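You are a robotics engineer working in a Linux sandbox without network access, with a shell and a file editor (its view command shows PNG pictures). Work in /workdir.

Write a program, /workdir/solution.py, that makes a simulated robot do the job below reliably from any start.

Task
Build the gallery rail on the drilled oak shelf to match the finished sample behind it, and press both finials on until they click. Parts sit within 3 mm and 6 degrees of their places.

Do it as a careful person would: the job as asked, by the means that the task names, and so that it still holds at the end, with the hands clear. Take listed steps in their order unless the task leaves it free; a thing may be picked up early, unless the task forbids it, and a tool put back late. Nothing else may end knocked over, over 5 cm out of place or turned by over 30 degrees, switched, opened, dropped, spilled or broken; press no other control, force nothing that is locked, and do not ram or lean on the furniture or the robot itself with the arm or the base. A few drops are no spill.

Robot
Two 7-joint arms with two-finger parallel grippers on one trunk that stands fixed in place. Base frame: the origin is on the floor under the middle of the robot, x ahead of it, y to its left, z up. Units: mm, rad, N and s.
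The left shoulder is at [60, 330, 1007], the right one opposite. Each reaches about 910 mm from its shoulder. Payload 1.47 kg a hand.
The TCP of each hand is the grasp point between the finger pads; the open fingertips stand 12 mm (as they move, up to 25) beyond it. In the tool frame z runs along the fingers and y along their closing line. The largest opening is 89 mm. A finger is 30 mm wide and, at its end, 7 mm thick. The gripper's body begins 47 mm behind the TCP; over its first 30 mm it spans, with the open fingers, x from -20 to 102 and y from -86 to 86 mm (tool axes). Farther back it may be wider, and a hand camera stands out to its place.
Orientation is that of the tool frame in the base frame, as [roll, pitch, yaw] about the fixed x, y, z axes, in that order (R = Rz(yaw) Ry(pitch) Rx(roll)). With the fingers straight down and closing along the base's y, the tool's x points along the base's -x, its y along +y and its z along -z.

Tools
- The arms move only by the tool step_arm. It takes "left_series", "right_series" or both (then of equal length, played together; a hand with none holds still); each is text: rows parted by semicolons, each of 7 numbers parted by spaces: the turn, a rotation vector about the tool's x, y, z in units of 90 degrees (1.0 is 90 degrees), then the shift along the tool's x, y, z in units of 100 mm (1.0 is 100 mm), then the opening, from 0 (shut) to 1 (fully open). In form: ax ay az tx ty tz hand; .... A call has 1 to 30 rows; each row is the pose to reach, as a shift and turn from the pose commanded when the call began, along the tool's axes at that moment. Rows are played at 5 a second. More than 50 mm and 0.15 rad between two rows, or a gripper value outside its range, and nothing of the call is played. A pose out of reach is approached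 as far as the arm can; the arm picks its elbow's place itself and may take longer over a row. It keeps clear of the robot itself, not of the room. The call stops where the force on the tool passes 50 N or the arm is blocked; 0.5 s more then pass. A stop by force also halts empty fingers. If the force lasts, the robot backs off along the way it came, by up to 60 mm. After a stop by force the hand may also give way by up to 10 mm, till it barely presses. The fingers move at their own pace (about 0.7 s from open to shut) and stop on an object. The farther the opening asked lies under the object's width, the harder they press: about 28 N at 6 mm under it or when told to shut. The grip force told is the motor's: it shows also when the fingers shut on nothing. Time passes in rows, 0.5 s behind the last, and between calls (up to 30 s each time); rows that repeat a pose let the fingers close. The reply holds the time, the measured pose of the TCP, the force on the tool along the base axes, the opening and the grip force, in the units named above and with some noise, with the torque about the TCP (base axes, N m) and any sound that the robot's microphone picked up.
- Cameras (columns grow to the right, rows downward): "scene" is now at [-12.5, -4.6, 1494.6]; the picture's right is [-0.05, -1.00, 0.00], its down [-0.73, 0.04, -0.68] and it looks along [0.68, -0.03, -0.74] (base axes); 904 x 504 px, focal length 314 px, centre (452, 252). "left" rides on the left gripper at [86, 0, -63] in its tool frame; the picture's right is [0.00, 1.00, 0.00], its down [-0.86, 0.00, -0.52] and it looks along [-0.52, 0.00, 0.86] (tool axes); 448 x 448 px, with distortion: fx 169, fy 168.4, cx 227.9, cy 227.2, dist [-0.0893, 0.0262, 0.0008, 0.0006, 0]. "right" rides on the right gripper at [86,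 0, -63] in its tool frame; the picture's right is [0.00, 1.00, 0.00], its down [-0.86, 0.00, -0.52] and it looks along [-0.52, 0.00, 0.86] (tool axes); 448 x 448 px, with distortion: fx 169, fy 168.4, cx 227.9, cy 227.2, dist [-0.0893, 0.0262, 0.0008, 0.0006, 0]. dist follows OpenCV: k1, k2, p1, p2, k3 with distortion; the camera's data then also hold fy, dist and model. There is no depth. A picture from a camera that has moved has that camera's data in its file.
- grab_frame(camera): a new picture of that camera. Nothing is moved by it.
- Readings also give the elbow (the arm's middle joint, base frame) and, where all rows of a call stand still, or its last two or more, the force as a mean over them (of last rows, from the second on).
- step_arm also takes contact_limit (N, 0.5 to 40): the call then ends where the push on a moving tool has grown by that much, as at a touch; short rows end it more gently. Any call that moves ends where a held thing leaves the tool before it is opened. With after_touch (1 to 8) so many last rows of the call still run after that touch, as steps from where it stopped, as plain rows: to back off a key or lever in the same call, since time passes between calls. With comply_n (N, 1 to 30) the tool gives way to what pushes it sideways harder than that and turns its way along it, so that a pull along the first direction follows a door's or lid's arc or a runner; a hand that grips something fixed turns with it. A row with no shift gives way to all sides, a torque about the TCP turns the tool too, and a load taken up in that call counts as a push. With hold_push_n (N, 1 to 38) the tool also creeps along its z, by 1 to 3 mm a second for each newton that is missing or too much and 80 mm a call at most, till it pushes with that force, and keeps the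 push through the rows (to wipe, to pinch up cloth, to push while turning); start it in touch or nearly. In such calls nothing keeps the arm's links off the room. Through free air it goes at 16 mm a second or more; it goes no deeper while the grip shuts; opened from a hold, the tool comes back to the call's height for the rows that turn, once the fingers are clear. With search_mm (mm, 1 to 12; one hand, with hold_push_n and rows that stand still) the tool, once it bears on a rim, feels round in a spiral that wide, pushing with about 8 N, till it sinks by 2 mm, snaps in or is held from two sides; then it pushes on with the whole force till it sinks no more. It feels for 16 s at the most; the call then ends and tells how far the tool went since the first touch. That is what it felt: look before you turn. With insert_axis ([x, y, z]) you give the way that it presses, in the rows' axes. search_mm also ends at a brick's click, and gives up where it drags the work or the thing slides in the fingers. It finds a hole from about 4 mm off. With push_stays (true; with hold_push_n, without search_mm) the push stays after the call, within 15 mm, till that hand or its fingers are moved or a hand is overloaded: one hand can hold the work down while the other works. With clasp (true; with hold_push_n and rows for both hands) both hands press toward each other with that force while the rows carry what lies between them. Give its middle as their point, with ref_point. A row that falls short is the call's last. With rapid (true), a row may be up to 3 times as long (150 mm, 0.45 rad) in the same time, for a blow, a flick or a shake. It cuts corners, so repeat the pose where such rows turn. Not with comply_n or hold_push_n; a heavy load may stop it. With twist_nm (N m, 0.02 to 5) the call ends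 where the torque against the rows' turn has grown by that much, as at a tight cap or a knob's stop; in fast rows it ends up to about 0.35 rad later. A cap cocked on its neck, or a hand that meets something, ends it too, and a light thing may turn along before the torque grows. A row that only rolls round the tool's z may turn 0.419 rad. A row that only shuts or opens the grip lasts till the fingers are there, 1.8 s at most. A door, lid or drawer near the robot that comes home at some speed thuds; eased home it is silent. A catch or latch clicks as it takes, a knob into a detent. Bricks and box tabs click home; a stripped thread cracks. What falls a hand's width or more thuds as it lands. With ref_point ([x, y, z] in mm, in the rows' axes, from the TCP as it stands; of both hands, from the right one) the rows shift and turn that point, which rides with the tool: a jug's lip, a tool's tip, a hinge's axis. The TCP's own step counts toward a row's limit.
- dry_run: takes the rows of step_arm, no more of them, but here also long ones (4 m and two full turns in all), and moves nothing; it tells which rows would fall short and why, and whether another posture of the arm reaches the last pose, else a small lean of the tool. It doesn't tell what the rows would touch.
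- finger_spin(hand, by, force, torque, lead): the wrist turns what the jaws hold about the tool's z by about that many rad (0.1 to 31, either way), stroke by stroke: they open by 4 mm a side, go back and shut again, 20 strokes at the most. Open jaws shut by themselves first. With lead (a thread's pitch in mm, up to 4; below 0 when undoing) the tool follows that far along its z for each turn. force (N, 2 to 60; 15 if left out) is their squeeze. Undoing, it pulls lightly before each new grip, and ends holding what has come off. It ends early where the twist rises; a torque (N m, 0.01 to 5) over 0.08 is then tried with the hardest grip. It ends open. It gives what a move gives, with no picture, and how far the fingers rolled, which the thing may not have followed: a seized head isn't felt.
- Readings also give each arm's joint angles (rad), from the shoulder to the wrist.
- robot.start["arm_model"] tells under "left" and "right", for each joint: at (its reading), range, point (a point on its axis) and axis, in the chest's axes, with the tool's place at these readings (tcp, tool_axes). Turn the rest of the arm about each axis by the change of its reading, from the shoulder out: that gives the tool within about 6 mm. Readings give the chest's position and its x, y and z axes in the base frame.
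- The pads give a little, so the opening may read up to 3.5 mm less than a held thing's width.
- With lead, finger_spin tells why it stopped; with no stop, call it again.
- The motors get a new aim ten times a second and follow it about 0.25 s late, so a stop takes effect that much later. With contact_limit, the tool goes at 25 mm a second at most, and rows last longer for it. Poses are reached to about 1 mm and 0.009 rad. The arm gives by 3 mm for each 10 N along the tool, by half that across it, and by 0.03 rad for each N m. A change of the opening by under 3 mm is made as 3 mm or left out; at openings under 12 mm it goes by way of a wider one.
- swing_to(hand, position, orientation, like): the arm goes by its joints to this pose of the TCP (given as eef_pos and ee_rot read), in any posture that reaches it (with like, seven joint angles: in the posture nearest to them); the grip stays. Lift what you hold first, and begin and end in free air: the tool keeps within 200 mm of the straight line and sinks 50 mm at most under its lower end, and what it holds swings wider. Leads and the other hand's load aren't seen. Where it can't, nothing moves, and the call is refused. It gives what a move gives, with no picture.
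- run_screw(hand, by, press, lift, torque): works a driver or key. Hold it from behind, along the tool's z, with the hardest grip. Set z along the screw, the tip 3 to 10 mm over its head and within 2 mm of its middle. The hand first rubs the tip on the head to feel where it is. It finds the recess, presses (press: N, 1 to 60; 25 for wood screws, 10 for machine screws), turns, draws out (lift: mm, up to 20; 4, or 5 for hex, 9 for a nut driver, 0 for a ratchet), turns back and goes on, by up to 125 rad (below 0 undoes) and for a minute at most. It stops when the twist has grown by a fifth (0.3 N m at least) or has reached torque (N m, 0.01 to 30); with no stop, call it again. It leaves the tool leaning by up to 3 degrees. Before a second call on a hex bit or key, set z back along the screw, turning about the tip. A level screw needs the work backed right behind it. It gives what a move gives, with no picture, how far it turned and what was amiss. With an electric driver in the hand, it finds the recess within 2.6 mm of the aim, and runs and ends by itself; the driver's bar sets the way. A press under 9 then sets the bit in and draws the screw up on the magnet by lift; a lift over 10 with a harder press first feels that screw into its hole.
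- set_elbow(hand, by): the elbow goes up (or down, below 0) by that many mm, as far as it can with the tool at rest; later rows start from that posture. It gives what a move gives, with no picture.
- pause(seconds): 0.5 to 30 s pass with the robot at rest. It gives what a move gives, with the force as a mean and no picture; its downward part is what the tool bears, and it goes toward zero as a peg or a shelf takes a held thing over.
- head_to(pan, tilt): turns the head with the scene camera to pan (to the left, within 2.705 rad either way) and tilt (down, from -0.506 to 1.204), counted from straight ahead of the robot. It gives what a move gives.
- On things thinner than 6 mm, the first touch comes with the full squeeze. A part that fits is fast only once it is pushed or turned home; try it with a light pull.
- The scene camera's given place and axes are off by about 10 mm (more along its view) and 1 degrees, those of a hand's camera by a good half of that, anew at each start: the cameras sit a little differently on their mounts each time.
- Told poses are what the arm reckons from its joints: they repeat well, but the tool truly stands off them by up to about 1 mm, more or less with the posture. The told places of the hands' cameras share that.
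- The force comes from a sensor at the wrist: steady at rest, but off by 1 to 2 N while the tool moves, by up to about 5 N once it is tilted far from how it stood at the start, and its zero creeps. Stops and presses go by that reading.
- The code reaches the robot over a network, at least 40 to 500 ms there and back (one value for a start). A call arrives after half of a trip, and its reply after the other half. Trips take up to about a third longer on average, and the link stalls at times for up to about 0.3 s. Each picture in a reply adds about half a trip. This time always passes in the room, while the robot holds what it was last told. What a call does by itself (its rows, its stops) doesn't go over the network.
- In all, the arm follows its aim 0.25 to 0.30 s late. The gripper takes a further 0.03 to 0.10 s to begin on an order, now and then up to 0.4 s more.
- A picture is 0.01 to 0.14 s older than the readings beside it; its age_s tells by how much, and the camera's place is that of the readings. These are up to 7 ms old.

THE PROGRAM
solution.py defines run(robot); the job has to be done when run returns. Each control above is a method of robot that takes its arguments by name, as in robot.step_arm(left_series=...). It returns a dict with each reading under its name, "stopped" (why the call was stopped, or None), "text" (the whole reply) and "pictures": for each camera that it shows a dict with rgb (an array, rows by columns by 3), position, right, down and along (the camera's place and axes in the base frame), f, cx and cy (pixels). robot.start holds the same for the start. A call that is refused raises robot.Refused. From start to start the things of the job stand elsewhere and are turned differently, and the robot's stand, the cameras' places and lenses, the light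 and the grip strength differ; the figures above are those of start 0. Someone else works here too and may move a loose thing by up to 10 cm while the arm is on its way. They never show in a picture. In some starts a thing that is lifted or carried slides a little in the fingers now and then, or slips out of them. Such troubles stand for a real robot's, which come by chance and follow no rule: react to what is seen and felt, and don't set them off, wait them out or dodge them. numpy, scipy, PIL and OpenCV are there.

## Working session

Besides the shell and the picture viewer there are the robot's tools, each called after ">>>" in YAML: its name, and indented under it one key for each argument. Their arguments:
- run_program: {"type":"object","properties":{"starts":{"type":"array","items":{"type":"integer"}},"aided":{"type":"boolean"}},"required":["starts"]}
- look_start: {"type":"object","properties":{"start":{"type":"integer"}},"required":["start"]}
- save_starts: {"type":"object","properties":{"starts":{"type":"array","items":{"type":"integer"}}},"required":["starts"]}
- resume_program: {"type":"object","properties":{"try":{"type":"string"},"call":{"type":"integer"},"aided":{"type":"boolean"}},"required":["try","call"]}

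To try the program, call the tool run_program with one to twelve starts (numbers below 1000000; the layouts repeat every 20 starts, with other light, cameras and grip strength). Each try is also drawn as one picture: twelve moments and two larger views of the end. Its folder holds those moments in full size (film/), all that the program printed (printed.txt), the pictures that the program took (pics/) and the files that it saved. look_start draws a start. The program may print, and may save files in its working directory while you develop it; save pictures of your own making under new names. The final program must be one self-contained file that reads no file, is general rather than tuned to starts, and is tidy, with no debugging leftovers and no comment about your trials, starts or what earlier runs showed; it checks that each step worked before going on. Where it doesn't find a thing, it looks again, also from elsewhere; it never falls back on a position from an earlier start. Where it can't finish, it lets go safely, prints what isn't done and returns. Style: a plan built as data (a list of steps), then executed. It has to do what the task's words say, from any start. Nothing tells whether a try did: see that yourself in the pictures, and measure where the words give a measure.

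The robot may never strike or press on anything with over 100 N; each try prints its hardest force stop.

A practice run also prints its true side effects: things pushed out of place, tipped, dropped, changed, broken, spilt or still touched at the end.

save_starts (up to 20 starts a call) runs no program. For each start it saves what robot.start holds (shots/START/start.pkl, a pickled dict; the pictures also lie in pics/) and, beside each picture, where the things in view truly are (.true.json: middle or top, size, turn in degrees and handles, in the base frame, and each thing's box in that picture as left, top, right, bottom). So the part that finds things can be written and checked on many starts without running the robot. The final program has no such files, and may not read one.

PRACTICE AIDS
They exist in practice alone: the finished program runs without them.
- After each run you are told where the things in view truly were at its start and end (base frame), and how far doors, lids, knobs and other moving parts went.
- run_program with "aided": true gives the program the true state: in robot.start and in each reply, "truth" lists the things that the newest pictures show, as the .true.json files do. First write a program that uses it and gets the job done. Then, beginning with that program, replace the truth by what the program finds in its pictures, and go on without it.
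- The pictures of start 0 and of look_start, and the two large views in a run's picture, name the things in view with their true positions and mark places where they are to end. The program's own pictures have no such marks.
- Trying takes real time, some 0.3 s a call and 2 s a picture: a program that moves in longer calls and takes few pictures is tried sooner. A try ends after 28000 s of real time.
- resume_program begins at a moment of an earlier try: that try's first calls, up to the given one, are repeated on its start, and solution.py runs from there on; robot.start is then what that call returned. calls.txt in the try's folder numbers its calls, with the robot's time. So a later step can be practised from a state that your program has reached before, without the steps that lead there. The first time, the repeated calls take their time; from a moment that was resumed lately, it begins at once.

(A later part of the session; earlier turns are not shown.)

```bash
cd /workdir; cat dev/t_fault.py; cat dev/make.sh
```

```text
# dev: lets go of some parts on purpose, to practise the recovery
_take=Arm.take; _COUNT={}; _PLAN={}
def _t(s,thing):
    _take(s,thing)
    n=_COUNT[thing.kind.name]=_COUNT.get(thing.kind.name,0)+1
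    if (thing.kind.name,n) in _PLAN: s.robot.drop_in=_PLAN[thing.kind.name,n]
Arm.take=_t
_run=run
def run(robot):
    rng=np.random.default_rng(int(abs(robot.start['left_eef_pos'][0]*10+robot.start['pictures']['left']['f']*1000)))
    pool=[('spindle',int(rng.integers(1,9))),('post',int(rng.integers(1,3))),('short rail',int(rng.integers(1,3))),('long rail',1),('finial',int(rng.integers(1,3)))]
    for i in rng.permutation(5)[:NDROP]: _PLAN[pool[i]]=int(rng.integers(1,28 if i<2 else 20))
    print(_PLAN); _run(robot)
NDROP=3
MISHAPS=9
#!/bin/bash
cd /workdir
if [ "$1" = final ]; then cat dev/src/*.py | grep -v '#D$' > solution.py; else cat dev/src/*.py dev/shim.py $1 > solution.py; fi
python -c "import ast;ast.parse(open('solution.py').read())" && wc -l solution.py
```

```bash
cd /workdir; sed -i 's/^MISHAPS=9/MISHAPS=14/' dev/t_fault.py; dev/make.sh dev/t_fault.py
```

```text
2056 solution.py
```

>>> run_program:
  starts: [451,452,453,455,456,457,463,470]
  aided: true

```text
start 451: the program ran to its end; ended at 1230 s after 742 calls; force stops 0; side effects: none; picture: runs/044_start451/film.png
truly, at the start (base frame, mm): drilled oak shelf middle [745.0, -10.0, 751.0], turned -90.0 degrees; turned spindle middle [676.0, 371.0, 781.0], turned -90.0 degrees; turned spindle middle [676.0, 335.0, 781.0], turned -90.0 degrees; turned spindle middle [676.0, 299.0, 781.0], turned -90.0 degrees; turned spindle middle [676.0, 263.0, 781.0], turned -90.0 degrees; turned spindle middle [724.0, 371.0, 781.0], turned -90.0 degrees; turned spindle middle [724.0, 335.0, 781.0], turned -90.0 degrees; turned spindle middle [724.0, 299.0, 781.0], turned -90.0 degrees; turned spindle middle [724.0, 263.0, 781.0], turned -90.0 degrees; dark corner post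 middle [676.0, 407.0, 788.0], turned -90.0 degrees; short top rail middle [698.0, -268.0, 747.0], turned -99.0 degrees; dark corner post middle [724.0, 407.0, 788.0], turned -90.0 degrees; short top rail middle [760.0, -395.0, 747.0], turned -104.0 degrees; long top rail middle [554.0, -18.0, 747.0], turned -86.0 degrees; dark finial middle [560.0, -272.0, 752.0], turned -64.0 degrees; dark finial middle [654.0, -387.0, 749.0], turned -135.0 degrees
truly, at the end (base frame, mm): drilled oak shelf middle [745.0, -10.0, 751.0], turned -90.0 degrees; turned spindle middle [683.0, 26.0, 784.0], turned -120.0 degrees; turned spindle middle [683.0, -46.0, 784.0], turned -169.0 degrees; turned spindle middle [683.0, -118.0, 784.0], turned -179.0 degrees; turned spindle middle [745.0, 170.0, 784.0], turned -100.0 degrees; turned spindle middle [805.0, 170.0, 784.0], turned -149.0 degrees; turned spindle middle [683.0, 98.0, 784.0], turned -159.0 degrees; dark corner post middle [683.0, 170.0, 791.0], turned 46.0 degrees; short top rail middle [745.0, 170.0, 814.0], turned -90.0 degrees; dark corner post middle [683.0, -190.0, 791.0], turned -78.0 degrees; short top rail middle [745.0, -190.0, 814.0], turned -90.0 degrees; long top rail middle [683.0, -10.0, 814.0], turned -90.0 degrees; dark finial middle [683.0, -190.0, 833.0], turned 10.0 degrees; dark finial middle [683.0, 170.0, 833.0], turned 120.0 degrees
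{('post', 1): 24, ('finial', 1): 17, ('short rail', 2): 11}
Mishap: the post slipped out of the fingers.
Mishap: the short rail slipped out of the fingers.
Mishap: the finial slipped out of the fingers.

start 452: the program ran to its end; ended at 1847 s after 957 calls; force stops 0; side effects: none; picture: runs/044_start452/film.png
truly, at the start (base frame, mm): drilled oak shelf middle [745.0, -60.0, 751.0], turned -90.0 degrees; turned spindle middle [676.0, 321.0, 781.0], turned -90.0 degrees; turned spindle middle [676.0, 285.0, 781.0], turned -90.0 degrees; turned spindle middle [676.0, 249.0, 781.0], turned -90.0 degrees; turned spindle middle [676.0, 213.0, 781.0], turned -90.0 degrees; turned spindle middle [724.0, 321.0, 781.0], turned -90.0 degrees; turned spindle middle [724.0, 285.0, 781.0], turned -90.0 degrees; turned spindle middle [724.0, 249.0, 781.0], turned -90.0 degrees; turned spindle middle [724.0, 213.0, 781.0], turned -90.0 degrees; dark corner post middle [676.0, 357.0, 788.0], turned -90.0 degrees; short top rail middle [729.0, -355.0, 747.0], turned -89.0 degrees; dark corner post middle [724.0, 357.0, 788.0], turned -90.0 degrees; short top rail middle [744.0, -434.0, 747.0], turned -100.0 degrees; long top rail middle [571.0, 13.0, 747.0], turned -98.0 degrees; dark finial middle [616.0, -241.0, 752.0], turned -77.0 degrees; dark finial middle [574.0, -308.0, 749.0], turned -23.0 degrees
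truly, at the end (base frame, mm): drilled oak shelf middle [745.0, -60.0, 751.0], turned -90.0 degrees; turned spindle middle [745.0, 120.0, 784.0], turned -105.0 degrees; turned spindle middle [683.0, -168.0, 784.0], turned -171.0 degrees; turned spindle middle [683.0, -24.0, 784.0], turned 155.0 degrees; turned spindle middle [805.0, 120.0, 784.0], turned -24.0 degrees; turned spindle middle [683.0, -96.0, 784.0], turned -168.0 degrees; turned spindle middle [683.0, 48.0, 784.0], turned 75.0 degrees; dark corner post middle [683.0, -240.0, 791.0], turned -62.0 degrees; short top rail middle [745.0, -240.0, 814.0], turned -90.0 degrees; dark corner post middle [683.0, 120.0, 791.0], turned -109.0 degrees; short top rail middle [745.0, 120.0, 814.0], turned -90.0 degrees; long top rail middle [683.0, -61.0, 814.0], turned -90.0 degrees; dark finial middle [683.0, -240.0, 833.0], turned -57.0 degrees; dark finial middle [683.0, 120.0, 833.0], turned 119.0 degrees
{('short rail', 1): 8, ('post', 1): 2, ('spindle', 5): 20}
Mishap: the spindle slipped out of the fingers.
Mishap: the post slipped out of the fingers.
Mishap: the spindle slipped out of the fingers.
Mishap: the spindle slipped out of the fingers.
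Mishap: the spindle slipped out of the fingers.
Mishap: the fingers did not get hold of the spindle.
Mishap: the short rail slipped out of the fingers.

start 453: the program ran to its end; ended at 1441 s after 810 calls; force stops 0; side effects: none; picture: runs/044_start453/film.png
truly, at the start (base frame, mm): drilled oak shelf middle [745.0, 40.0, 751.0], turned -90.0 degrees; turned spindle middle [676.0, 421.0, 781.0], turned -90.0 degrees; turned spindle middle [676.0, 385.0, 781.0], turned -90.0 degrees; turned spindle middle [676.0, 349.0, 781.0], turned -90.0 degrees; turned spindle middle [676.0, 313.0, 781.0], turned -90.0 degrees; turned spindle middle [724.0, 421.0, 781.0], turned -90.0 degrees; turned spindle middle [724.0, 385.0, 781.0], turned -90.0 degrees; turned spindle middle [724.0, 349.0, 781.0], turned -90.0 degrees; turned spindle middle [724.0, 313.0, 781.0], turned -90.0 degrees; dark corner post middle [676.0, 457.0, 788.0], turned -90.0 degrees; short top rail middle [704.0, -258.0, 747.0], turned -97.0 degrees; dark corner post middle [724.0, 457.0, 788.0], turned -90.0 degrees; short top rail middle [709.0, -326.0, 747.0], turned -104.0 degrees; long top rail middle [572.0, 68.0, 747.0], turned -95.0 degrees; dark finial middle [530.0, -236.0, 752.0], turned -122.0 degrees; dark finial middle [602.0, -252.0, 749.0], turned 62.0 degrees
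truly, at the end (base frame, mm): drilled oak shelf middle [745.0, 40.0, 751.0], turned -90.0 degrees; turned spindle middle [745.0, 220.0, 784.0], turned -160.0 degrees; turned spindle middle [805.0, 220.0, 784.0], turned -149.0 degrees; turned spindle middle [683.0, 148.0, 784.0], turned -159.0 degrees; turned spindle middle [683.0, -68.0, 784.0], turned -166.0 degrees; turned spindle middle [683.0, 76.0, 784.0], turned -159.0 degrees; turned spindle middle [683.0, 4.0, 784.0], turned -168.0 degrees; dark corner post middle [683.0, 220.0, 791.0], turned -110.0 degrees; short top rail middle [745.0, 220.0, 814.0], turned -90.0 degrees; dark corner post middle [683.0, -140.0, 791.0], turned -120.0 degrees; short top rail middle [745.0, -140.0, 814.0], turned -90.0 degrees; long top rail middle [683.0, 40.0, 814.0], turned 90.0 degrees; dark finial middle [683.0, -140.0, 833.0], turned -105.0 degrees; dark finial middle [683.0, 220.0, 833.0], turned -175.0 degrees
{('short rail', 2): 2, ('spindle', 3): 24, ('long rail', 1): 13}
Mishap: the spindle slipped out of the fingers.
Mishap: the short rail slipped out of the fingers.
Mishap: the long rail slipped out of the fingers.
Mishap: the finial is not where it was.

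start 455: the program ran to its end; ended at 1656 s after 812 calls; force stops 0; side effects: none; picture: runs/044_start455/film.png
truly, at the start (base frame, mm): drilled oak shelf middle [755.0, 97.0, 751.0], turned -89.0 degrees; turned spindle middle [676.0, 471.0, 781.0], turned -90.0 degrees; turned spindle middle [676.0, 435.0, 781.0], turned -90.0 degrees; turned spindle middle [676.0, 399.0, 781.0], turned -90.0 degrees; turned spindle middle [676.0, 363.0, 781.0], turned -90.0 degrees; turned spindle middle [724.0, 471.0, 781.0], turned -90.0 degrees; turned spindle middle [724.0, 435.0, 781.0], turned -90.0 degrees; turned spindle middle [724.0, 399.0, 781.0], turned -90.0 degrees; turned spindle middle [724.0, 363.0, 781.0], turned -90.0 degrees; dark corner post middle [676.0, 507.0, 788.0], turned -90.0 degrees; short top rail middle [744.0, -197.0, 747.0], turned -75.0 degrees; dark corner post middle [724.0, 507.0, 788.0], turned -90.0 degrees; short top rail middle [724.0, -281.0, 747.0], turned -72.0 degrees; long top rail middle [560.0, 93.0, 747.0], turned -100.0 degrees; dark finial middle [598.0, -180.0, 749.0], turned -134.0 degrees; dark finial middle [566.0, -235.0, 752.0], turned -95.0 degrees
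truly, at the end (base frame, mm): drilled oak shelf middle [755.0, 97.0, 751.0], turned -89.0 degrees; turned spindle middle [751.0, 277.0, 784.0], turned -110.0 degrees; turned spindle middle [811.0, 279.0, 784.0], turned -138.0 degrees; turned spindle middle [691.0, 204.0, 784.0], turned -146.0 degrees; turned spindle middle [692.0, 132.0, 784.0], turned -133.0 degrees; turned spindle middle [693.0, 60.0, 784.0], turned -121.0 degrees; turned spindle middle [695.0, -12.0, 784.0], turned -167.0 degrees; dark corner post middle [689.0, 276.0, 791.0], turned 124.0 degrees; short top rail middle [758.0, -82.0, 814.0], turned -89.0 degrees; dark corner post middle [696.0, -84.0, 791.0], turned 163.0 degrees; short top rail middle [751.0, 278.0, 814.0], turned -89.0 degrees; long top rail middle [693.0, 96.0, 814.0], turned -89.0 degrees; dark finial middle [689.0, 276.0, 833.0], turned 134.0 degrees; dark finial middle [696.0, -84.0, 833.0], turned -73.0 degrees
{('long rail', 1): 3, ('spindle', 5): 2, ('post', 1): 23}
Mishap: the post slipped out of the fingers.
Mishap: the spindle slipped out of the fingers.
Mishap: the post is not where it was.
Mishap: the long rail slipped out of the fingers.

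start 456: the program ran to its end; ended at 1477 s after 749 calls; force stops 0; side effects: none; picture: runs/044_start456/film.png
truly, at the start (base frame, mm): drilled oak shelf middle [745.0, -10.0, 751.0], turned -90.0 degrees; turned spindle middle [676.0, 371.0, 781.0], turned -90.0 degrees; turned spindle middle [676.0, 335.0, 781.0], turned -90.0 degrees; turned spindle middle [676.0, 299.0, 781.0], turned -90.0 degrees; turned spindle middle [676.0, 263.0, 781.0], turned -90.0 degrees; turned spindle middle [724.0, 371.0, 781.0], turned -90.0 degrees; turned spindle middle [724.0, 335.0, 781.0], turned -90.0 degrees; turned spindle middle [724.0, 299.0, 781.0], turned -90.0 degrees; turned spindle middle [724.0, 263.0, 781.0], turned -90.0 degrees; dark corner post middle [676.0, 407.0, 788.0], turned -90.0 degrees; short top rail middle [766.0, -270.0, 747.0], turned -94.0 degrees; dark corner post middle [724.0, 407.0, 788.0], turned -90.0 degrees; short top rail middle [710.0, -369.0, 747.0], turned -120.0 degrees; long top rail middle [547.0, 13.0, 747.0], turned -94.0 degrees; dark finial middle [529.0, -223.0, 752.0], turned -102.0 degrees; dark finial middle [597.0, -378.0, 749.0], turned -146.0 degrees
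truly, at the end (base frame, mm): drilled oak shelf middle [745.0, -10.0, 751.0], turned -90.0 degrees; turned spindle middle [683.0, -46.0, 784.0], turned -121.0 degrees; turned spindle middle [745.0, 170.0, 784.0], turned 112.0 degrees; turned spindle middle [683.0, -118.0, 784.0], turned -178.0 degrees; turned spindle middle [805.0, 170.0, 784.0], turned -160.0 degrees; turned spindle middle [683.0, 98.0, 784.0], turned -159.0 degrees; turned spindle middle [683.0, 26.0, 784.0], turned -169.0 degrees; dark corner post middle [683.0, -190.0, 791.0], turned -78.0 degrees; short top rail middle [745.0, -190.0, 814.0], turned -90.0 degrees; dark corner post middle [683.0, 170.0, 791.0], turned -111.0 degrees; short top rail middle [745.0, 170.0, 814.0], turned -90.0 degrees; long top rail middle [683.0, -10.0, 814.0], turned -90.0 degrees; dark finial middle [683.0, -190.0, 833.0], turned -8.0 degrees; dark finial middle [683.0, 170.0, 833.0], turned 131.0 degrees
{('long rail', 1): 5, ('finial', 2): 1, ('spindle', 4): 11}
Mishap: the spindle slipped out of the fingers.
Mishap: the short rail is not where it was.
Mishap: the long rail slipped out of the fingers.
Mishap: the finial slipped out of the fingers.

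start 457: the program ran to its end; ended at 1451 s after 799 calls; force stops 0; side effects: none; picture: runs/044_start457/film.png
truly, at the start (base frame, mm): drilled oak shelf middle [745.0, 40.0, 751.0], turned -90.0 degrees; turned spindle middle [676.0, 421.0, 781.0], turned -90.0 degrees; turned spindle middle [676.0, 385.0, 781.0], turned -90.0 degrees; turned spindle middle [676.0, 349.0, 781.0], turned -90.0 degrees; turned spindle middle [676.0, 313.0, 781.0], turned -90.0 degrees; turned spindle middle [724.0, 421.0, 781.0], turned -90.0 degrees; turned spindle middle [724.0, 385.0, 781.0], turned -90.0 degrees; turned spindle middle [724.0, 349.0, 781.0], turned -90.0 degrees; turned spindle middle [724.0, 313.0, 781.0], turned -90.0 degrees; dark corner post middle [676.0, 457.0, 788.0], turned -90.0 degrees; short top rail middle [723.0, -244.0, 747.0], turned -79.0 degrees; dark corner post middle [724.0, 457.0, 788.0], turned -90.0 degrees; short top rail middle [720.0, -326.0, 747.0], turned -73.0 degrees; long top rail middle [595.0, 153.0, 747.0], turned -102.0 degrees; dark finial middle [541.0, -156.0, 749.0], turned 74.0 degrees; dark finial middle [533.0, -213.0, 752.0], turned -92.0 degrees
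truly, at the end (base frame, mm): drilled oak shelf middle [745.0, 40.0, 751.0], turned -90.0 degrees; turned spindle middle [745.0, 220.0, 784.0], turned -160.0 degrees; turned spindle middle [805.0, 220.0, 784.0], turned -148.0 degrees; turned spindle middle [683.0, -68.0, 784.0], turned -170.0 degrees; turned spindle middle [683.0, 148.0, 784.0], turned -160.0 degrees; turned spindle middle [683.0, 76.0, 784.0], turned -159.0 degrees; turned spindle middle [683.0, 4.0, 784.0], turned -169.0 degrees; dark corner post middle [683.0, 220.0, 791.0], turned -158.0 degrees; short top rail middle [745.0, -140.0, 814.0], turned -90.0 degrees; dark corner post middle [683.0, -140.0, 791.0], turned -120.0 degrees; short top rail middle [746.0, 220.0, 814.0], turned -90.0 degrees; long top rail middle [683.0, 40.0, 814.0], turned -90.0 degrees; dark finial middle [683.0, 220.0, 833.0], turned -151.0 degrees; dark finial middle [683.0, -140.0, 833.0], turned -66.0 degrees
{('post', 2): 8, ('short rail', 2): 7, ('long rail', 1): 5}
Mishap: the post slipped out of the fingers.
Mishap: the short rail slipped out of the fingers.
Mishap: the long rail slipped out of the fingers.

start 463: the program ran to its end; ended at 1462 s after 860 calls; force stops 0; side effects: none; picture: runs/044_start463/film.png
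truly, at the start (base frame, mm): drilled oak shelf middle [729.0, -3.0, 751.0], turned 99.0 degrees; turned spindle middle [676.0, 421.0, 781.0], turned -90.0 degrees; turned spindle middle [676.0, 385.0, 781.0], turned -90.0 degrees; turned spindle middle [676.0, 349.0, 781.0], turned -90.0 degrees; turned spindle middle [676.0, 313.0, 781.0], turned -90.0 degrees; turned spindle middle [724.0, 421.0, 781.0], turned -90.0 degrees; turned spindle middle [724.0, 385.0, 781.0], turned -90.0 degrees; turned spindle middle [724.0, 349.0, 781.0], turned -90.0 degrees; turned spindle middle [724.0, 313.0, 781.0], turned -90.0 degrees; dark corner post middle [676.0, 457.0, 788.0], turned -90.0 degrees; short top rail middle [739.0, -263.0, 747.0], turned -91.0 degrees; dark corner post middle [724.0, 457.0, 788.0], turned -90.0 degrees; short top rail middle [763.0, -344.0, 747.0], turned -60.0 degrees; long top rail middle [551.0, -8.0, 747.0], turned -100.0 degrees; dark finial middle [556.0, -226.0, 752.0], turned -85.0 degrees; dark finial middle [554.0, -267.0, 752.0], turned -83.0 degrees
truly, at the end (base frame, mm): drilled oak shelf middle [714.0, -6.0, 751.0], turned 100.0 degrees; turned spindle middle [756.0, 112.0, 784.0], turned -121.0 degrees; turned spindle middle [769.0, 41.0, 784.0], turned -159.0 degrees; turned spindle middle [795.0, -101.0, 784.0], turned -169.0 degrees; turned spindle middle [687.0, -194.0, 784.0], turned -175.0 degrees; turned spindle middle [682.0, 171.0, 784.0], turned -122.0 degrees; turned spindle middle [623.0, 161.0, 784.0], turned -159.0 degrees; turned spindle middle [782.0, -30.0, 784.0], turned -169.0 degrees; turned spindle middle [746.0, -182.0, 784.0], turned -156.0 degrees; dark corner post middle [807.0, -172.0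, 791.0], turned 162.0 degrees; short top rail middle [682.0, 172.0, 814.0], turned 100.0 degrees; dark corner post middle [743.0, 183.0, 791.0], turned -171.0 degrees; short top rail middle [746.0, -183.0, 814.0], turned 100.0 degrees; long top rail middle [775.0, 6.0, 814.0], turned -80.0 degrees; dark finial middle [743.0, 183.0, 833.0], turned -68.0 degrees; dark finial middle [807.0, -172.0, 833.0], turned -115.0 degrees
{('spindle', 1): 12, ('short rail', 2): 7, ('long rail', 1): 5}
Mishap: the left arm did not get where it was sent.
Mishap: the short rail slipped out of the fingers.
Mishap: the long rail slipped out of the fingers.

start 470: the program ran to its end; ended at 1972 s after 1025 calls; force stops 0; side effects: none; picture: runs/044_start470/film.png
truly, at the start (base frame, mm): drilled oak shelf middle [762.0, 59.0, 751.0], turned 83.0 degrees; turned spindle middle [676.0, 421.0, 781.0], turned -90.0 degrees; turned spindle middle [676.0, 385.0, 781.0], turned -90.0 degrees; turned spindle middle [676.0, 349.0, 781.0], turned -90.0 degrees; turned spindle middle [676.0, 313.0, 781.0], turned -90.0 degrees; turned spindle middle [724.0, 421.0, 781.0], turned -90.0 degrees; turned spindle middle [724.0, 385.0, 781.0], turned -90.0 degrees; turned spindle middle [724.0, 349.0, 781.0], turned -90.0 degrees; turned spindle middle [724.0, 313.0, 781.0], turned -90.0 degrees; dark corner post middle [676.0, 457.0, 788.0], turned -90.0 degrees; short top rail middle [741.0, -253.0, 747.0], turned -102.0 degrees; dark corner post middle [724.0, 457.0, 788.0], turned -90.0 degrees; short top rail middle [704.0, -343.0, 747.0], turned -95.0 degrees; long top rail middle [570.0, 107.0, 747.0], turned -93.0 degrees; dark finial middle [586.0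, -249.0, 752.0], turned -66.0 degrees; dark finial middle [547.0, -208.0, 752.0], turned -105.0 degrees
truly, at the end (base frame, mm): drilled oak shelf middle [727.0, 63.0, 751.0], turned 82.0 degrees; turned spindle middle [794.0, 91.0, 784.0], turned -147.0 degrees; turned spindle middle [784.0, 20.0, 784.0], turned -169.0 degrees; turned spindle middle [645.0, -107.0, 784.0], turned -175.0 degrees; turned spindle middle [751.0, 242.0, 784.0], turned -109.0 degrees; turned spindle middle [803.0, 162.0, 784.0], turned -156.0 degrees; turned spindle middle [775.0, -52.0, 784.0], turned -169.0 degrees; turned spindle middle [692.0, 250.0, 784.0], turned 59.0 degrees; short top rail middle [704.0, -115.0, 814.0], turned 83.0 degrees; dark corner post middle [812.0, 234.0, 791.0], turned -177.0 degrees; short top rail middle [751.0, 242.0, 814.0], turned 82.0 degrees; long top rail middle [789.0, 55.0, 814.0], turned -97.0 degrees; dark finial middle [812.0, 234.0, 833.0], turned -35.0 degrees; dark finial middle [765.0, -123.0, 833.0], turned -71.0 degrees
{('spindle', 3): 10, ('short rail', 1): 3, ('long rail', 1): 9}
Mishap: the spindle slipped out of the fingers.
Mishap: the short rail slipped out of the fingers.
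Mishap: the long rail slipped out of the fingers.
Mishap: the long rail stands proud.
Mishap: the long rail stands proud.
```

```bash
cd /workdir; dev/make.sh final; wc solution.py; awk 'length>120' solution.py | wc -l; grep -n '#D' solution.py | head; python -m pyflakes solution.py 2>&1 | head; ls runs | tail -5
```

```text
1919 solution.py
 1919 11976 96941 solution.py
0
python3.13: No module named pyflakes
044_start455
044_start456
044_start457
044_start463
044_start470
```

```bash
cd /workdir; sed -n 1,520p solution.py
```

```text
"""Builds the gallery rail on the drilled shelf and presses both finials home.

Lengths are in mm, angles in degrees and forces in N. A pose is a 4 x 4 matrix.
"""
import itertools
from collections import namedtuple
from contextlib import suppress

import cv2
import numpy as np
from scipy import ndimage
from scipy.optimize import least_squares
from scipy.spatial.transform import Rotation

inv, norm = np.linalg.inv, np.linalg.norm


class Trouble(Exception):
    """A step did not work out."""


# ---------------------------------------------------------------- poses

def frame(position=(0, 0, 0), yaw=0.0, lean=0.0, roll=0.0):
    pose = np.eye(4)
    pose[:3, :3] = Rotation.from_euler("ZXY", [yaw, roll, -lean], degrees=True).as_matrix()
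    pose[:3, 3] = position
    return pose


def tool(position=(0, 0, 0), yaw=0.0, lean=0.0, roll=0.0):
    """Fingers down, camera on the side of yaw; lean tips the fingers that way."""
    return frame(position, yaw, lean, roll) @ np.diag([1.0, -1.0, -1.0, 1.0])


def tool_angles(pose):
    yaw, roll, pitch = Rotation.from_matrix(pose[:3, :3] * [1, -1, -1]).as_euler("ZXY", degrees=True)
    return np.array([yaw, -pitch, roll])


def nudge(step):
    """The pose of a shift and a rotation vector."""
    pose = frame(step[:3])
    pose[:3, :3] = Rotation.from_rotvec(step[3:], degrees=True).as_matrix()
    return pose


def steps_of(pose):
    return np.r_[pose[:3, 3], Rotation.from_matrix(pose[:3, :3]).as_rotvec(degrees=True)]


def raised(pose, height):
    return frame((0, 0, height)) @ pose


def place(pose, points):
    """Points carried by one pose or by a stack of poses."""
    return points @ np.swapaxes(pose[..., :3, :3], -1, -2) + pose[..., None, :3, 3]


def heading(vector):
    return np.degrees(np.arctan2(vector[1], vector[0]))


def wrap(angle):
    return (angle + 180) % 360 - 180


def unit(vectors):
    return vectors / (norm(vectors, axis=-1, keepdims=True) + 1e-9)


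def dot(a, b):
    return np.sum(a * b, axis=-1, keepdims=True)


# ---------------------------------------------------------------- the parts

RING = np.stack([np.cos(np.arange(24) * np.pi / 12), np.sin(np.arange(24) * np.pi / 12)], axis=1)
UP = np.array([0.0, 0.0, 1.0])


def corners(box):
    return np.array(list(itertools.product(*np.transpose(box))), float)


def lattice(box, spacing):
    lines = [np.linspace(low, high, int((high - low) / spacing) + 2) for low, high in np.transpose(box)]
    return np.array(list(itertools.product(*lines)))


def along_loop(loop, spacing):
    """Evenly spaced points along a closed line, and its direction at each."""
    sides = np.roll(loop, -1, axis=0) - loop
    ends = np.cumsum(norm(sides, axis=1))
    stations = np.arange(spacing / 2, ends[-1], spacing)
    side = np.searchsorted(ends, stations)
    tangents = unit(sides[side])
    return loop[side] + sides[side] - (ends[side] - stations)[:, None] * tangents, tangents


def crosses(eye, points, boxes, margin=0.0, reach=np.inf):
    """Which lines of sight from the eye through the points meet a box; reach 1 ends them at the points."""
    grown = boxes + [[-margin], [margin]]
    times = (grown[:, :, None] - eye) / (points - eye + 1e-9)
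    enter, leave = times.min(axis=1).max(axis=-1), times.max(axis=1).min(axis=-1)
    return ((enter < leave) & (leave > 0) & (enter < reach)).any(axis=0)


def box_distance(points, boxes):
    """How far points lie outside the nearest of some boxes."""
    nearest = np.inf
    for low, high in boxes:
        nearest = np.minimum(nearest, np.maximum(low - points, points - high).max(axis=-1))
    return nearest


class Turned:
    """A part from the lathe, as convex pieces of (height, radius); height 0 is the face that it stands on.

    Its beds are the ways it can rest on a flat top, as poses over the origin with its length along x.
    """
    round = True

    def __init__(self, name, width, pieces, dark=False):
        self.name, self.width, self.dark = name, width, dark
        self.pieces = [np.array([(*(r * spoke), h) for h, r in piece for spoke in RING]) for piece in pieces]
        self.boxes = np.array([[piece.min(axis=0), piece.max(axis=0)] for piece in self.pieces])
        self.corners = np.vstack([piece[::6] for piece in self.pieces])
        self.foot, self.top = self.corners[:, 2].min(), self.corners[:, 2].max()
        self.radius = self.corners[:, 0].max()
        self.skin = np.vstack([piece[::3] for piece in self.pieces]
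                              + [lattice([(0, 0, self.foot), (0, 0, self.top)], 5)])
        lying = frame((0, 0, self.radius), 0, -90) @ frame((0, 0, -(self.foot + self.top) / 2))
        self.beds = [lying] if self.foot < 0 else [frame(), lying]

    def outline(self, eye, up):
        """Points of the outline seen from the eye, the outline's direction there, and which are hole rims."""
        ahead = unit([0, 0, self.top / 2] - eye)
        right = unit(np.cross(ahead, [0.3, 0.5, 0.1]))
        axes = np.stack([right, np.cross(right, ahead)], axis=1)

        def flat(points):
            return np.float32(100 * (points - eye) @ axes / dot(points - eye, ahead))

        loops = [piece[cv2.convexHull(flat(piece), returnPoints=False)[:, 0]] for piece in self.pieces]
        points, tangents = [], []
        for loop in loops:
            own, directions = along_loop(loop, 1.2)
            others = [flat(other) for other in loops if other is not loop]
            beside = flat(own + 0.5 * unit(np.cross(directions, eye - own)))
            free = [all(cv2.pointPolygonTest(other, tuple(spot.tolist()), False) < 0 for other in others)
                    for spot in beside]
            points.append(own[free])
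            tangents.append(directions[free])
        points = np.vstack(points)
        return points, np.vstack(tangents), np.zeros(len(points), bool)


class Plank:
    """A flat part, as boxes with holes through them; its beds are flat, on either side and upside down."""
    round = dark = False

    def __init__(self, name, boxes, holes, bore=3.3):
        self.name, self.boxes, self.holes = name, np.array(boxes, float), np.array(holes, float)
        self.corners = np.vstack([corners(box) for box in self.boxes])
        self.foot, self.top = self.corners[:, 2].min(), self.corners[:, 2].max()
        self.width = np.ptp(self.corners[:, 1])
        centred = frame((0, 0, -(self.foot + self.top) / 2))
        turned = [frame(roll=roll) @ centred for roll in (0, 90, -90, 180)]
        self.beds = [raised(pose, -place(pose, self.corners)[:, 2].min()) for pose in turned]
        self.faces = [self.upper_edges(bed, bore) for bed in self.beds]
        self.skin = np.vstack([points[~in_hole] for points, _, in_hole in self.faces[::3]])

    def upper_edges(self, bed, bore):
        boxes = np.sort(place(bed, self.boxes), axis=1)
        rims = [along_loop(corners(box)[[1, 5, 7, 3]], 4.0) for box in boxes]
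        count = sum(len(points) for points, _ in rims)
        for x, y, _ in place(bed, self.holes) if abs(bed[2, 2]) > 0.5 else ():
            top = max(high[2] for low, high in boxes if low[0] < x < high[0])
            rims.append(along_loop((x, y, top) + np.c_[bore * RING[::-1], np.zeros(24)], 1.0))
        points, tangents = (np.vstack(part) for part in zip(*rims))
        return place(inv(bed), points), tangents @ bed[:3, :3], np.arange(len(points)) >= count

    def outline(self, eye, up):
        """As for a turned part, but only the upper edges, which stay sharp in any light."""
        index = np.argmax([bed[2, :3] @ up for bed in self.beds])
        points, tangents, in_hole = self.faces[index]
        beside = points + 0.6 * np.cross(tangents, self.beds[index][2, :3])
        keep = ~np.where(in_hole, crosses(eye, points, self.boxes, -0.2, 1.0), crosses(eye, beside, self.boxes))
        return points[keep], tangents[keep], in_hole[keep]


PEG_BODY, RAIL_HEIGHT, SHELF_HEIGHT, RACK_HEIGHT, PITCH = 46.0, 14.0, 21.0, 18.0, 72.0
TENON = [(-10, 2.3), (-9, 3.1), (0, 3.1)]
SPINDLE_HALF = [TENON, [(0, 6.5), (7, 6.5)], [(7, 5.5), (10, 5.5), (11, 4.6)]]
SPINDLE = Turned("spindle", 13.0, SPINDLE_HALF + [[(PEG_BODY - h, r) for h, r in piece] for piece in SPINDLE_HALF]
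                 + [[(11, 4.6), (15, 5.8), (20, 7.25), (23, 7.5), (26, 7.25), (31, 5.8), (35, 4.6)]])
POST = Turned("post", 20.0, [TENON, [(0, 10), (23, 10), (PEG_BODY, 10)],
                             [(PEG_BODY, 3.1), (58, 3.1), (69, 3.1), (70, 2.3)]], dark=True)
FINIAL = Turned("finial", 19.0, [[(0, 9), (3.5, 9), (5.5, 7.5)],
                                 [(5, 7.2), (9, 8.9), (13, 9.3), (17, 8.5), (21, 5.9), (23.5, 2.3)]], dark=True)
SHORT_RAIL = Plank("short rail", [[(-72, -10, 0), (-51.6, 10, 7)], [(-51.6, -10, 0), (72, 10, 14)]],
                   [(x, 0, 0) for x in (-62, 0, 60)], 3.6)
LONG_RAIL = Plank("long rail", [[(-190, -10, 7), (-169.6, 10, 14)], [(-169.6, -10, 0), (169.6, 10, 14)],
                                [(169.6, -10, 7), (190, 10, 14)]],
                  [(x, 0, 0) for x in (-180, -108, -36, 36, 108, 180)], 3.6)
SHELF = Plank("shelf", [[(-80, -200, -19), (80, 200, 0)]],
              [(-62, y, 0) for y in (-180, -108, -36, 36, 108, 180)]
              + [(x, y, 0) for x in (0, 60) for y in (-180, 180)])
RACK_HOLES = [(x, y, 0) for x in (-24, 24) for y in (-72, -36, 0, 36, 72)]
RACK = Plank("rack", [[(-42, -100, -RACK_HEIGHT), (42, 100, 0)]], RACK_HOLES + [(0, -92, 0), (0, 92, 0)])
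PARTS = {LONG_RAIL: 1, SHORT_RAIL: 2, POST: 2, SPINDLE: 8, FINIAL: 2}
PEGS = (POST, SPINDLE)


class Thing:
    """A part and where it is: local is its pose on the thing or in the hand that carries it, if any.

    A rough thing was not measured well enough for anything but to be laid on the bare table.
    """

    def __init__(self, kind, local, carrier=None, rough=False):
        self.kind, self.local, self.carrier, self.rough = kind, local, carrier, rough

    @property
    def pose(self):
        return self.carrier.pose @ self.local if self.carrier else self.local

    def put(self, pose, carrier):
        self.local, self.carrier = inv(carrier.pose) @ pose if carrier else pose, carrier

    @property
    def corners(self):
        return place(self.pose, self.kind.corners)

    @property
    def middle(self):
        return place(self.pose, np.array([[0, 0, (self.kind.foot + self.kind.top) / 2]]))[0]

    @property
    def bed(self):
        return max(self.kind.beds, key=lambda bed: bed[2, :3] @ self.pose[2, :3])

    @property
    def upright(self):
        return self.pose[2, 2] > 0.8

    @property
    def overturned(self):
        return not (self.kind.round or self.upright)

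    @property
    def pegged(self):
        return self.kind in PEGS and isinstance(self.carrier, Thing)


def same_place(thing, other):
    return norm(thing.middle - other.middle) < 12


def distance(thing, other):
    """About how far the surface of a thing lies outside another."""
    return box_distance(place(inv(other.pose) @ thing.pose, thing.kind.skin), other.kind.boxes).min()


def fingertip(gap):
    """How far the fingertips stand beyond the TCP."""
    return np.sqrt(55 ** 2 - (gap / 2 - 9) ** 2) - 29.9


def hand_boxes(gap):
    """The fingers, then the rest of the hand, as boxes in the tool frame."""
    half, tip = gap / 2, fingertip(gap)
    finger = np.array([[(-15, half, tip - 12), (15, half + 7, tip)], [(-15, half, tip - 42), (15, half + 15, tip - 12)],
                       [(-15, half + 2, tip - 55), (15, half + 30, tip - 42)],
                       [(-15, half + 2, -50), (15, np.clip(half + 47, 60, 87), tip - 55)]])
    other = np.sort(finger * [1, -1, 1], axis=1)
    body = [[(-28, -56, -100), (34, 56, -47)], [(-45, -58, -290), (45, 58, -100)],
            [(-61, -22, -130), (-28, 22, -84)], [(74, -17, -106), (117, 17, -68)]]
    return np.vstack([finger, other, body])


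# ---------------------------------------------------------------- the arms

FULL_GAP = 88.7
UPPER_ARM, FOREARM, ELBOW_KINK = 297.7, 351.2, np.radians(12.75)
WRIST_ALONG, WRIST_ACROSS = 247.0, 76.0
AT_EASE = [-0.3, -0.3, 0.0, 2.3, 0.0, 1.1, -0.3]
TILTS = np.arange(-40, 41, 5)
SLIDE = 18.0
DRIFT = 0.27  # a hand that pushes down gives way outward by this share


class Arm:
    """One arm, with the pose that it was last told (aim) and the one that it reports (pose)."""

    def __init__(self, robot, side):
        self.robot, self.side = robot, side
        self.sign = 1 if side == "left" else -1
        self.shoulder = np.add(robot.start["chest position"], robot.start["arm_model"][side]["point"][0])
        self.offset = np.zeros(3)
        self.read(robot.start)
        self.aim, self.gap, self.parked = self.pose, FULL_GAP, False
        self.load, self.held_width, self.slid = None, 0.0, False
        self.taken_at = self.first_hold = None
        self.zero = self.force
        picture = robot.start["pictures"][side]
        camera = frame(picture["position"])
        axes = np.transpose([picture["right"], picture["down"], picture["along"]])
        camera[:3, :3] = Rotation.from_matrix(axes).as_matrix()
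        self.mount = inv(self.pose) @ camera

    def read(self, reply):
        self.reply = reply
        self.pose = frame(reply[self.side + "_eef_pos"] + self.offset)
        self.pose[:3, :3] = Rotation.from_euler("xyz", reply[self.side + "_ee_rot"]).as_matrix()
        self.opening = reply[self.side + "_opening"]
        self.force = np.array(reply[self.side + "_ft_force"])

    def call(self, control, **arguments):
        try:
            self.read(control(**arguments))
        except self.robot.Refused as refusal:
            raise Trouble(f"the {self.side} arm refused a move: {refusal}") from None

    @property
    def holding(self):
        return self.load is not None and self.opening > 4

    def take(self, thing):
        thing.put(thing.pose, self)
        self.load, self.held_width, self.slid = thing, self.opening, False
        self.taken_at, self.first_hold = self.pose, thing.local

    def mind_load(self):
        """Fingers that have shut further have lost their load, or caught it by a thinner end."""
        if not self.holding:
            self.aim = self.pose
            raise Trouble(f"the {self.load.kind.name} slipped out of the fingers")
        if self.opening < self.held_width - 2.5:
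            self.held_width, self.slid = self.opening, True
            self.load.put(raised(self.load.pose, -SLIDE), self)

    @property
    def inward(self):
        return unit((self.shoulder - self.pose[:3, 3]) * [1, 1, 0])

    def bearing(self, point):
        return heading(point - self.shoulder)

    def posture(self, poses):
        """Spare reach, bend of the wrist and turn of the last joint at a stack of poses, elbow up."""
        along = poses[..., :3, 2]
        flange = poses[..., :3, 3] - WRIST_ALONG * along - self.shoulder
        outward = across = unit(flange - dot(flange, along) * along)
        for _ in range(3):
            wrist = flange - WRIST_ACROSS * across
            length, line = norm(wrist, axis=-1, keepdims=True), unit(wrist)
            cosine = (length ** 2 + FOREARM ** 2 - UPPER_ARM ** 2) / (2 * length * FOREARM)
            droop = np.arccos(np.clip(cosine, -1, 1)) + ELBOW_KINK
            forearm = np.cos(droop) * line + np.sin(droop) * unit(line * line[..., 2:] - UP)
            sideways = forearm - dot(forearm, along) * along
            across = unit(sideways)
        bend = np.degrees(np.arctan2(norm(sideways, axis=-1), dot(forearm, along)[..., 0]))
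        bend = np.where(dot(across, outward)[..., 0] > 0, bend, -bend)
        turn = np.degrees(np.arctan2(dot(across, poses[..., :3, 1]), dot(across, poses[..., :3, 0])))
        return UPPER_ARM + FOREARM - length[..., 0], bend, turn[..., 0]

    def strain(self, poses):
        """0 where the arm is at ease; 1 and more where it cannot be relied on."""
        spare, bend, turn = self.posture(poses)
        return (np.maximum(0, (25 - spare) / 20) ** 2 + np.maximum(0, (28 - bend) / 14) ** 2
                + np.maximum(0, (abs(turn) - 140) / 28) ** 2)

    def follow(self, poses, gap=None, stride=45.0, rest=0, **options):
        """Moves through the poses in straight lines; tells whether the last one was reached unstopped."""
        self.gap, self.parked = self.gap if gap is None else min(gap, FULL_GAP), False
        rows, last = [], self.aim
        for pose in poses:
            step = steps_of(inv(last) @ pose)
            count = int(np.ceil(max(norm(step[:3]) / stride, norm(step[3:]) / 7.5, 0.1)))
            rows += [last @ nudge(step * (i + 1) / count) for i in range(count)]
            last = pose
        rows += [last] * rest
        for first in range(0, len(rows), 30):
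            batch = rows[first:first + 30]
            numbers = [np.r_[step[3:] / 90, step[:3] / 100, self.gap / FULL_GAP]
                       for step in (steps_of(inv(self.aim) @ row) for row in batch)]
            series = "; ".join(" ".join(f"{value:.5f}" for value in row) for row in numbers)
            self.call(self.robot.step_arm, **{self.side + "_series": series}, **options)
            self.aim, line = batch[-1].copy(), unit(batch[-1][:3, 3] - self.aim[:3, 3])
            if self.load:
                self.mind_load()
            if self.reply["stopped"]:
                self.aim[:3, 3] += line * (line @ (self.pose - self.aim)[:3, 3])
            miss = steps_of(inv(self.aim) @ self.pose)
            push = 0 if self.reply["stopped"] else max(0, norm(self.force) - 2)
            astray = norm(miss[:3]) > 6 + 1.5 * push or norm(miss[3:]) > 2 + 0.3 * push
            if astray:
                self.aim = self.pose
            if astray or self.reply["stopped"]:
                return False
        return True

    def rise(self, height, **options):
        return self.follow([raised(self.aim, height)], **options)

    def grip(self, gap):
        self.follow([self.aim], gap, rest=3)

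    def tare(self):
        self.follow([self.aim], rest=2)
        self.zero = self.force

    def touch(self, depth):
        """Goes down gently by up to depth; tells whether it came to bear on something."""
        bottom = self.pose[2, 3] - depth
        for _ in range(5):
            if (self.force - self.zero)[2] < 1.5:
                if self.rise(bottom - self.aim[2, 3], stride=1, contact_limit=2):
                    return False
                self.rise(-2, rest=2)
            push = self.force - self.zero
            if push[2] > 6:
                self.rise(push[2] / 2, rest=2)
            elif push[2] >= 1.5:
                return True
        return False

    def shortfall(self, poses, relief, gap=None):
        """How far each of a stack of poses has to rise for hand and load to clear a chart of heights."""
        boxes = np.vstack([hand_boxes(self.gap), hand_boxes(self.gap if gap is None else gap)[:8]])
        points = [lattice(box, 28) for box in boxes]
        if self.load:
            points.append(place(self.load.local, self.load.kind.skin))
        points = place(poses, np.vstack(points))
        return (look_up(np.broadcast_to(relief, CHART_SHAPE), points) - points[..., 2]).max(axis=-1)

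    def travel(self, goal, relief, gap=None):
        """Goes to a pose with hand and load kept above a height, or a chart of heights, on the way."""
        ends = []
        for pose in (self.aim, goal):
            angles, unwound = tool_angles(pose), self.bearing(pose[:3, 3]) + self.posture(pose)[2]
            ends.append(np.r_[pose[:3, 3], unwound + wrap(angles[0] - unwound), angles[1:]])
        change, stride = ends[1] - ends[0], 24 if self.load else 44
        count = int(np.ceil(max(norm(change[:3]) / stride, norm(change[3:]) / 7.3, 1)))
        way = []
        for i in range(count + 1):
            position, (yaw, lean, roll) = np.split(ends[0] + change * i / count, 2)
            bearing, tilts = self.bearing(position), TILTS * (0 < i < count)
            choices = np.array([frame(position, bearing, tilt) for tilt in tilts]) @ tool(0, yaw - bearing, lean, roll)
            lift = np.maximum(0, self.shortfall(choices, relief, gap))
            choices[:, 2, 3] += lift
            way.append(choices[np.argmin(self.strain(choices) + (tilts / 35) ** 2 + lift / 300)])
        way, rows = np.array(way), np.arange(count + 1)
        way[:, 2, 3] = (way[:, 2, 3] - stride * np.maximum(0, abs(rows - rows[:, None]) - 1)).max(axis=1)
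        if not self.follow([way[0], *way, way[-1], goal], gap, rest=1):
            raise Trouble(f"the {self.side} arm did not get where it was sent")
        self.aim = self.aim @ nudge(0.4 * steps_of(inv(self.aim) @ self.pose))

    def park(self, floor):
        """Draws the hand back to its own side and puts the joints at ease."""
        if self.parked:
            return
        self.rise(max(0, floor + 80 - self.pose[2, 3]))
        position = self.shoulder + [370, 120 * self.sign, -20]
        swing = dict(hand=self.side, position=position.tolist(), orientation=[np.pi, 0, 0], like=AT_EASE)
        try:
            self.call(self.robot.swing_to, **swing)
        except Trouble:
            self.travel(tool(position), floor)
            self.call(self.robot.swing_to, **swing)
        self.aim, self.parked = self.pose, True

    def settle(self, goal, point, within=0.4, yaw_within=1.0):
        """Comes down to a pose, and again until a point of the tool frame is over its place.

        The arm lands on a coarse grid that shifts with each move, so only the axes that are off are moved.
        """
        self.follow([goal])
        for _ in range(10):
            miss = (place(self.pose, point[None]) - place(goal, point[None]))[0] * [1, 1, 0]
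            turn = steps_of(self.pose @ inv(goal))[5]
            off, askew = abs(miss) > within, abs(turn) > yaw_within
            if not (off.any() or askew):
                return
            again = self.aim.copy()
            again[:3, :3] = frame(yaw=-0.7 * turn * askew)[:3, :3] @ again[:3, :3]
            again[:3, 3] -= 0.7 * miss * off
            away = again.copy()
            away[:3, :3] = frame(yaw=1.3 * np.sign(turn) * askew)[:3, :3] @ away[:3, :3]
            away[:3, 3] += 2.6 * np.sign(miss) * off + [0, 0, 2]
            self.follow([away, again])

    def eye(self, position, yaw, lean):
        """The pose that puts the camera at a place, drawn in toward the shoulder as far as need be."""
        pose = tool(position, yaw, lean)
        pose[:3, 3] -= pose[:3, :3] @ self.mount[:3, 3]
        while self.posture(pose)[0] < 15:
            pose[:2, 3] -= 5 * unit(pose[:2, 3] - self.shoulder[:2])
        return pose

    def look(self):
        return View(self, self.robot.grab_frame(camera=self.side)["pictures"][self.side])


# ---------------------------------------------------------------- seeing

class View:
    """A picture from a hand's camera, balanced so that the table is grey and wood is red minus blue."""

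    def __init__(self, arm, picture):
        self.arm, self.tool, self.lens = arm, arm.pose, picture
        self.hand = hand_boxes(arm.opening)[:9]
        rgb = cv2.GaussianBlur(np.float32(picture["rgb"]), (0, 0), 0.7)
        pixels = rgb[::4, ::4].reshape(-1, 3)
        bright = pixels.max(axis=1)
        grey = pixels[(np.ptp(pixels, axis=1) < 0.25 * bright) & (bright > 30) & (bright < 200)]
        self.rgb = rgb * np.float32(80 / np.median(grey[:, 1]) / np.median(grey / grey[:, 1:2], axis=0))
```

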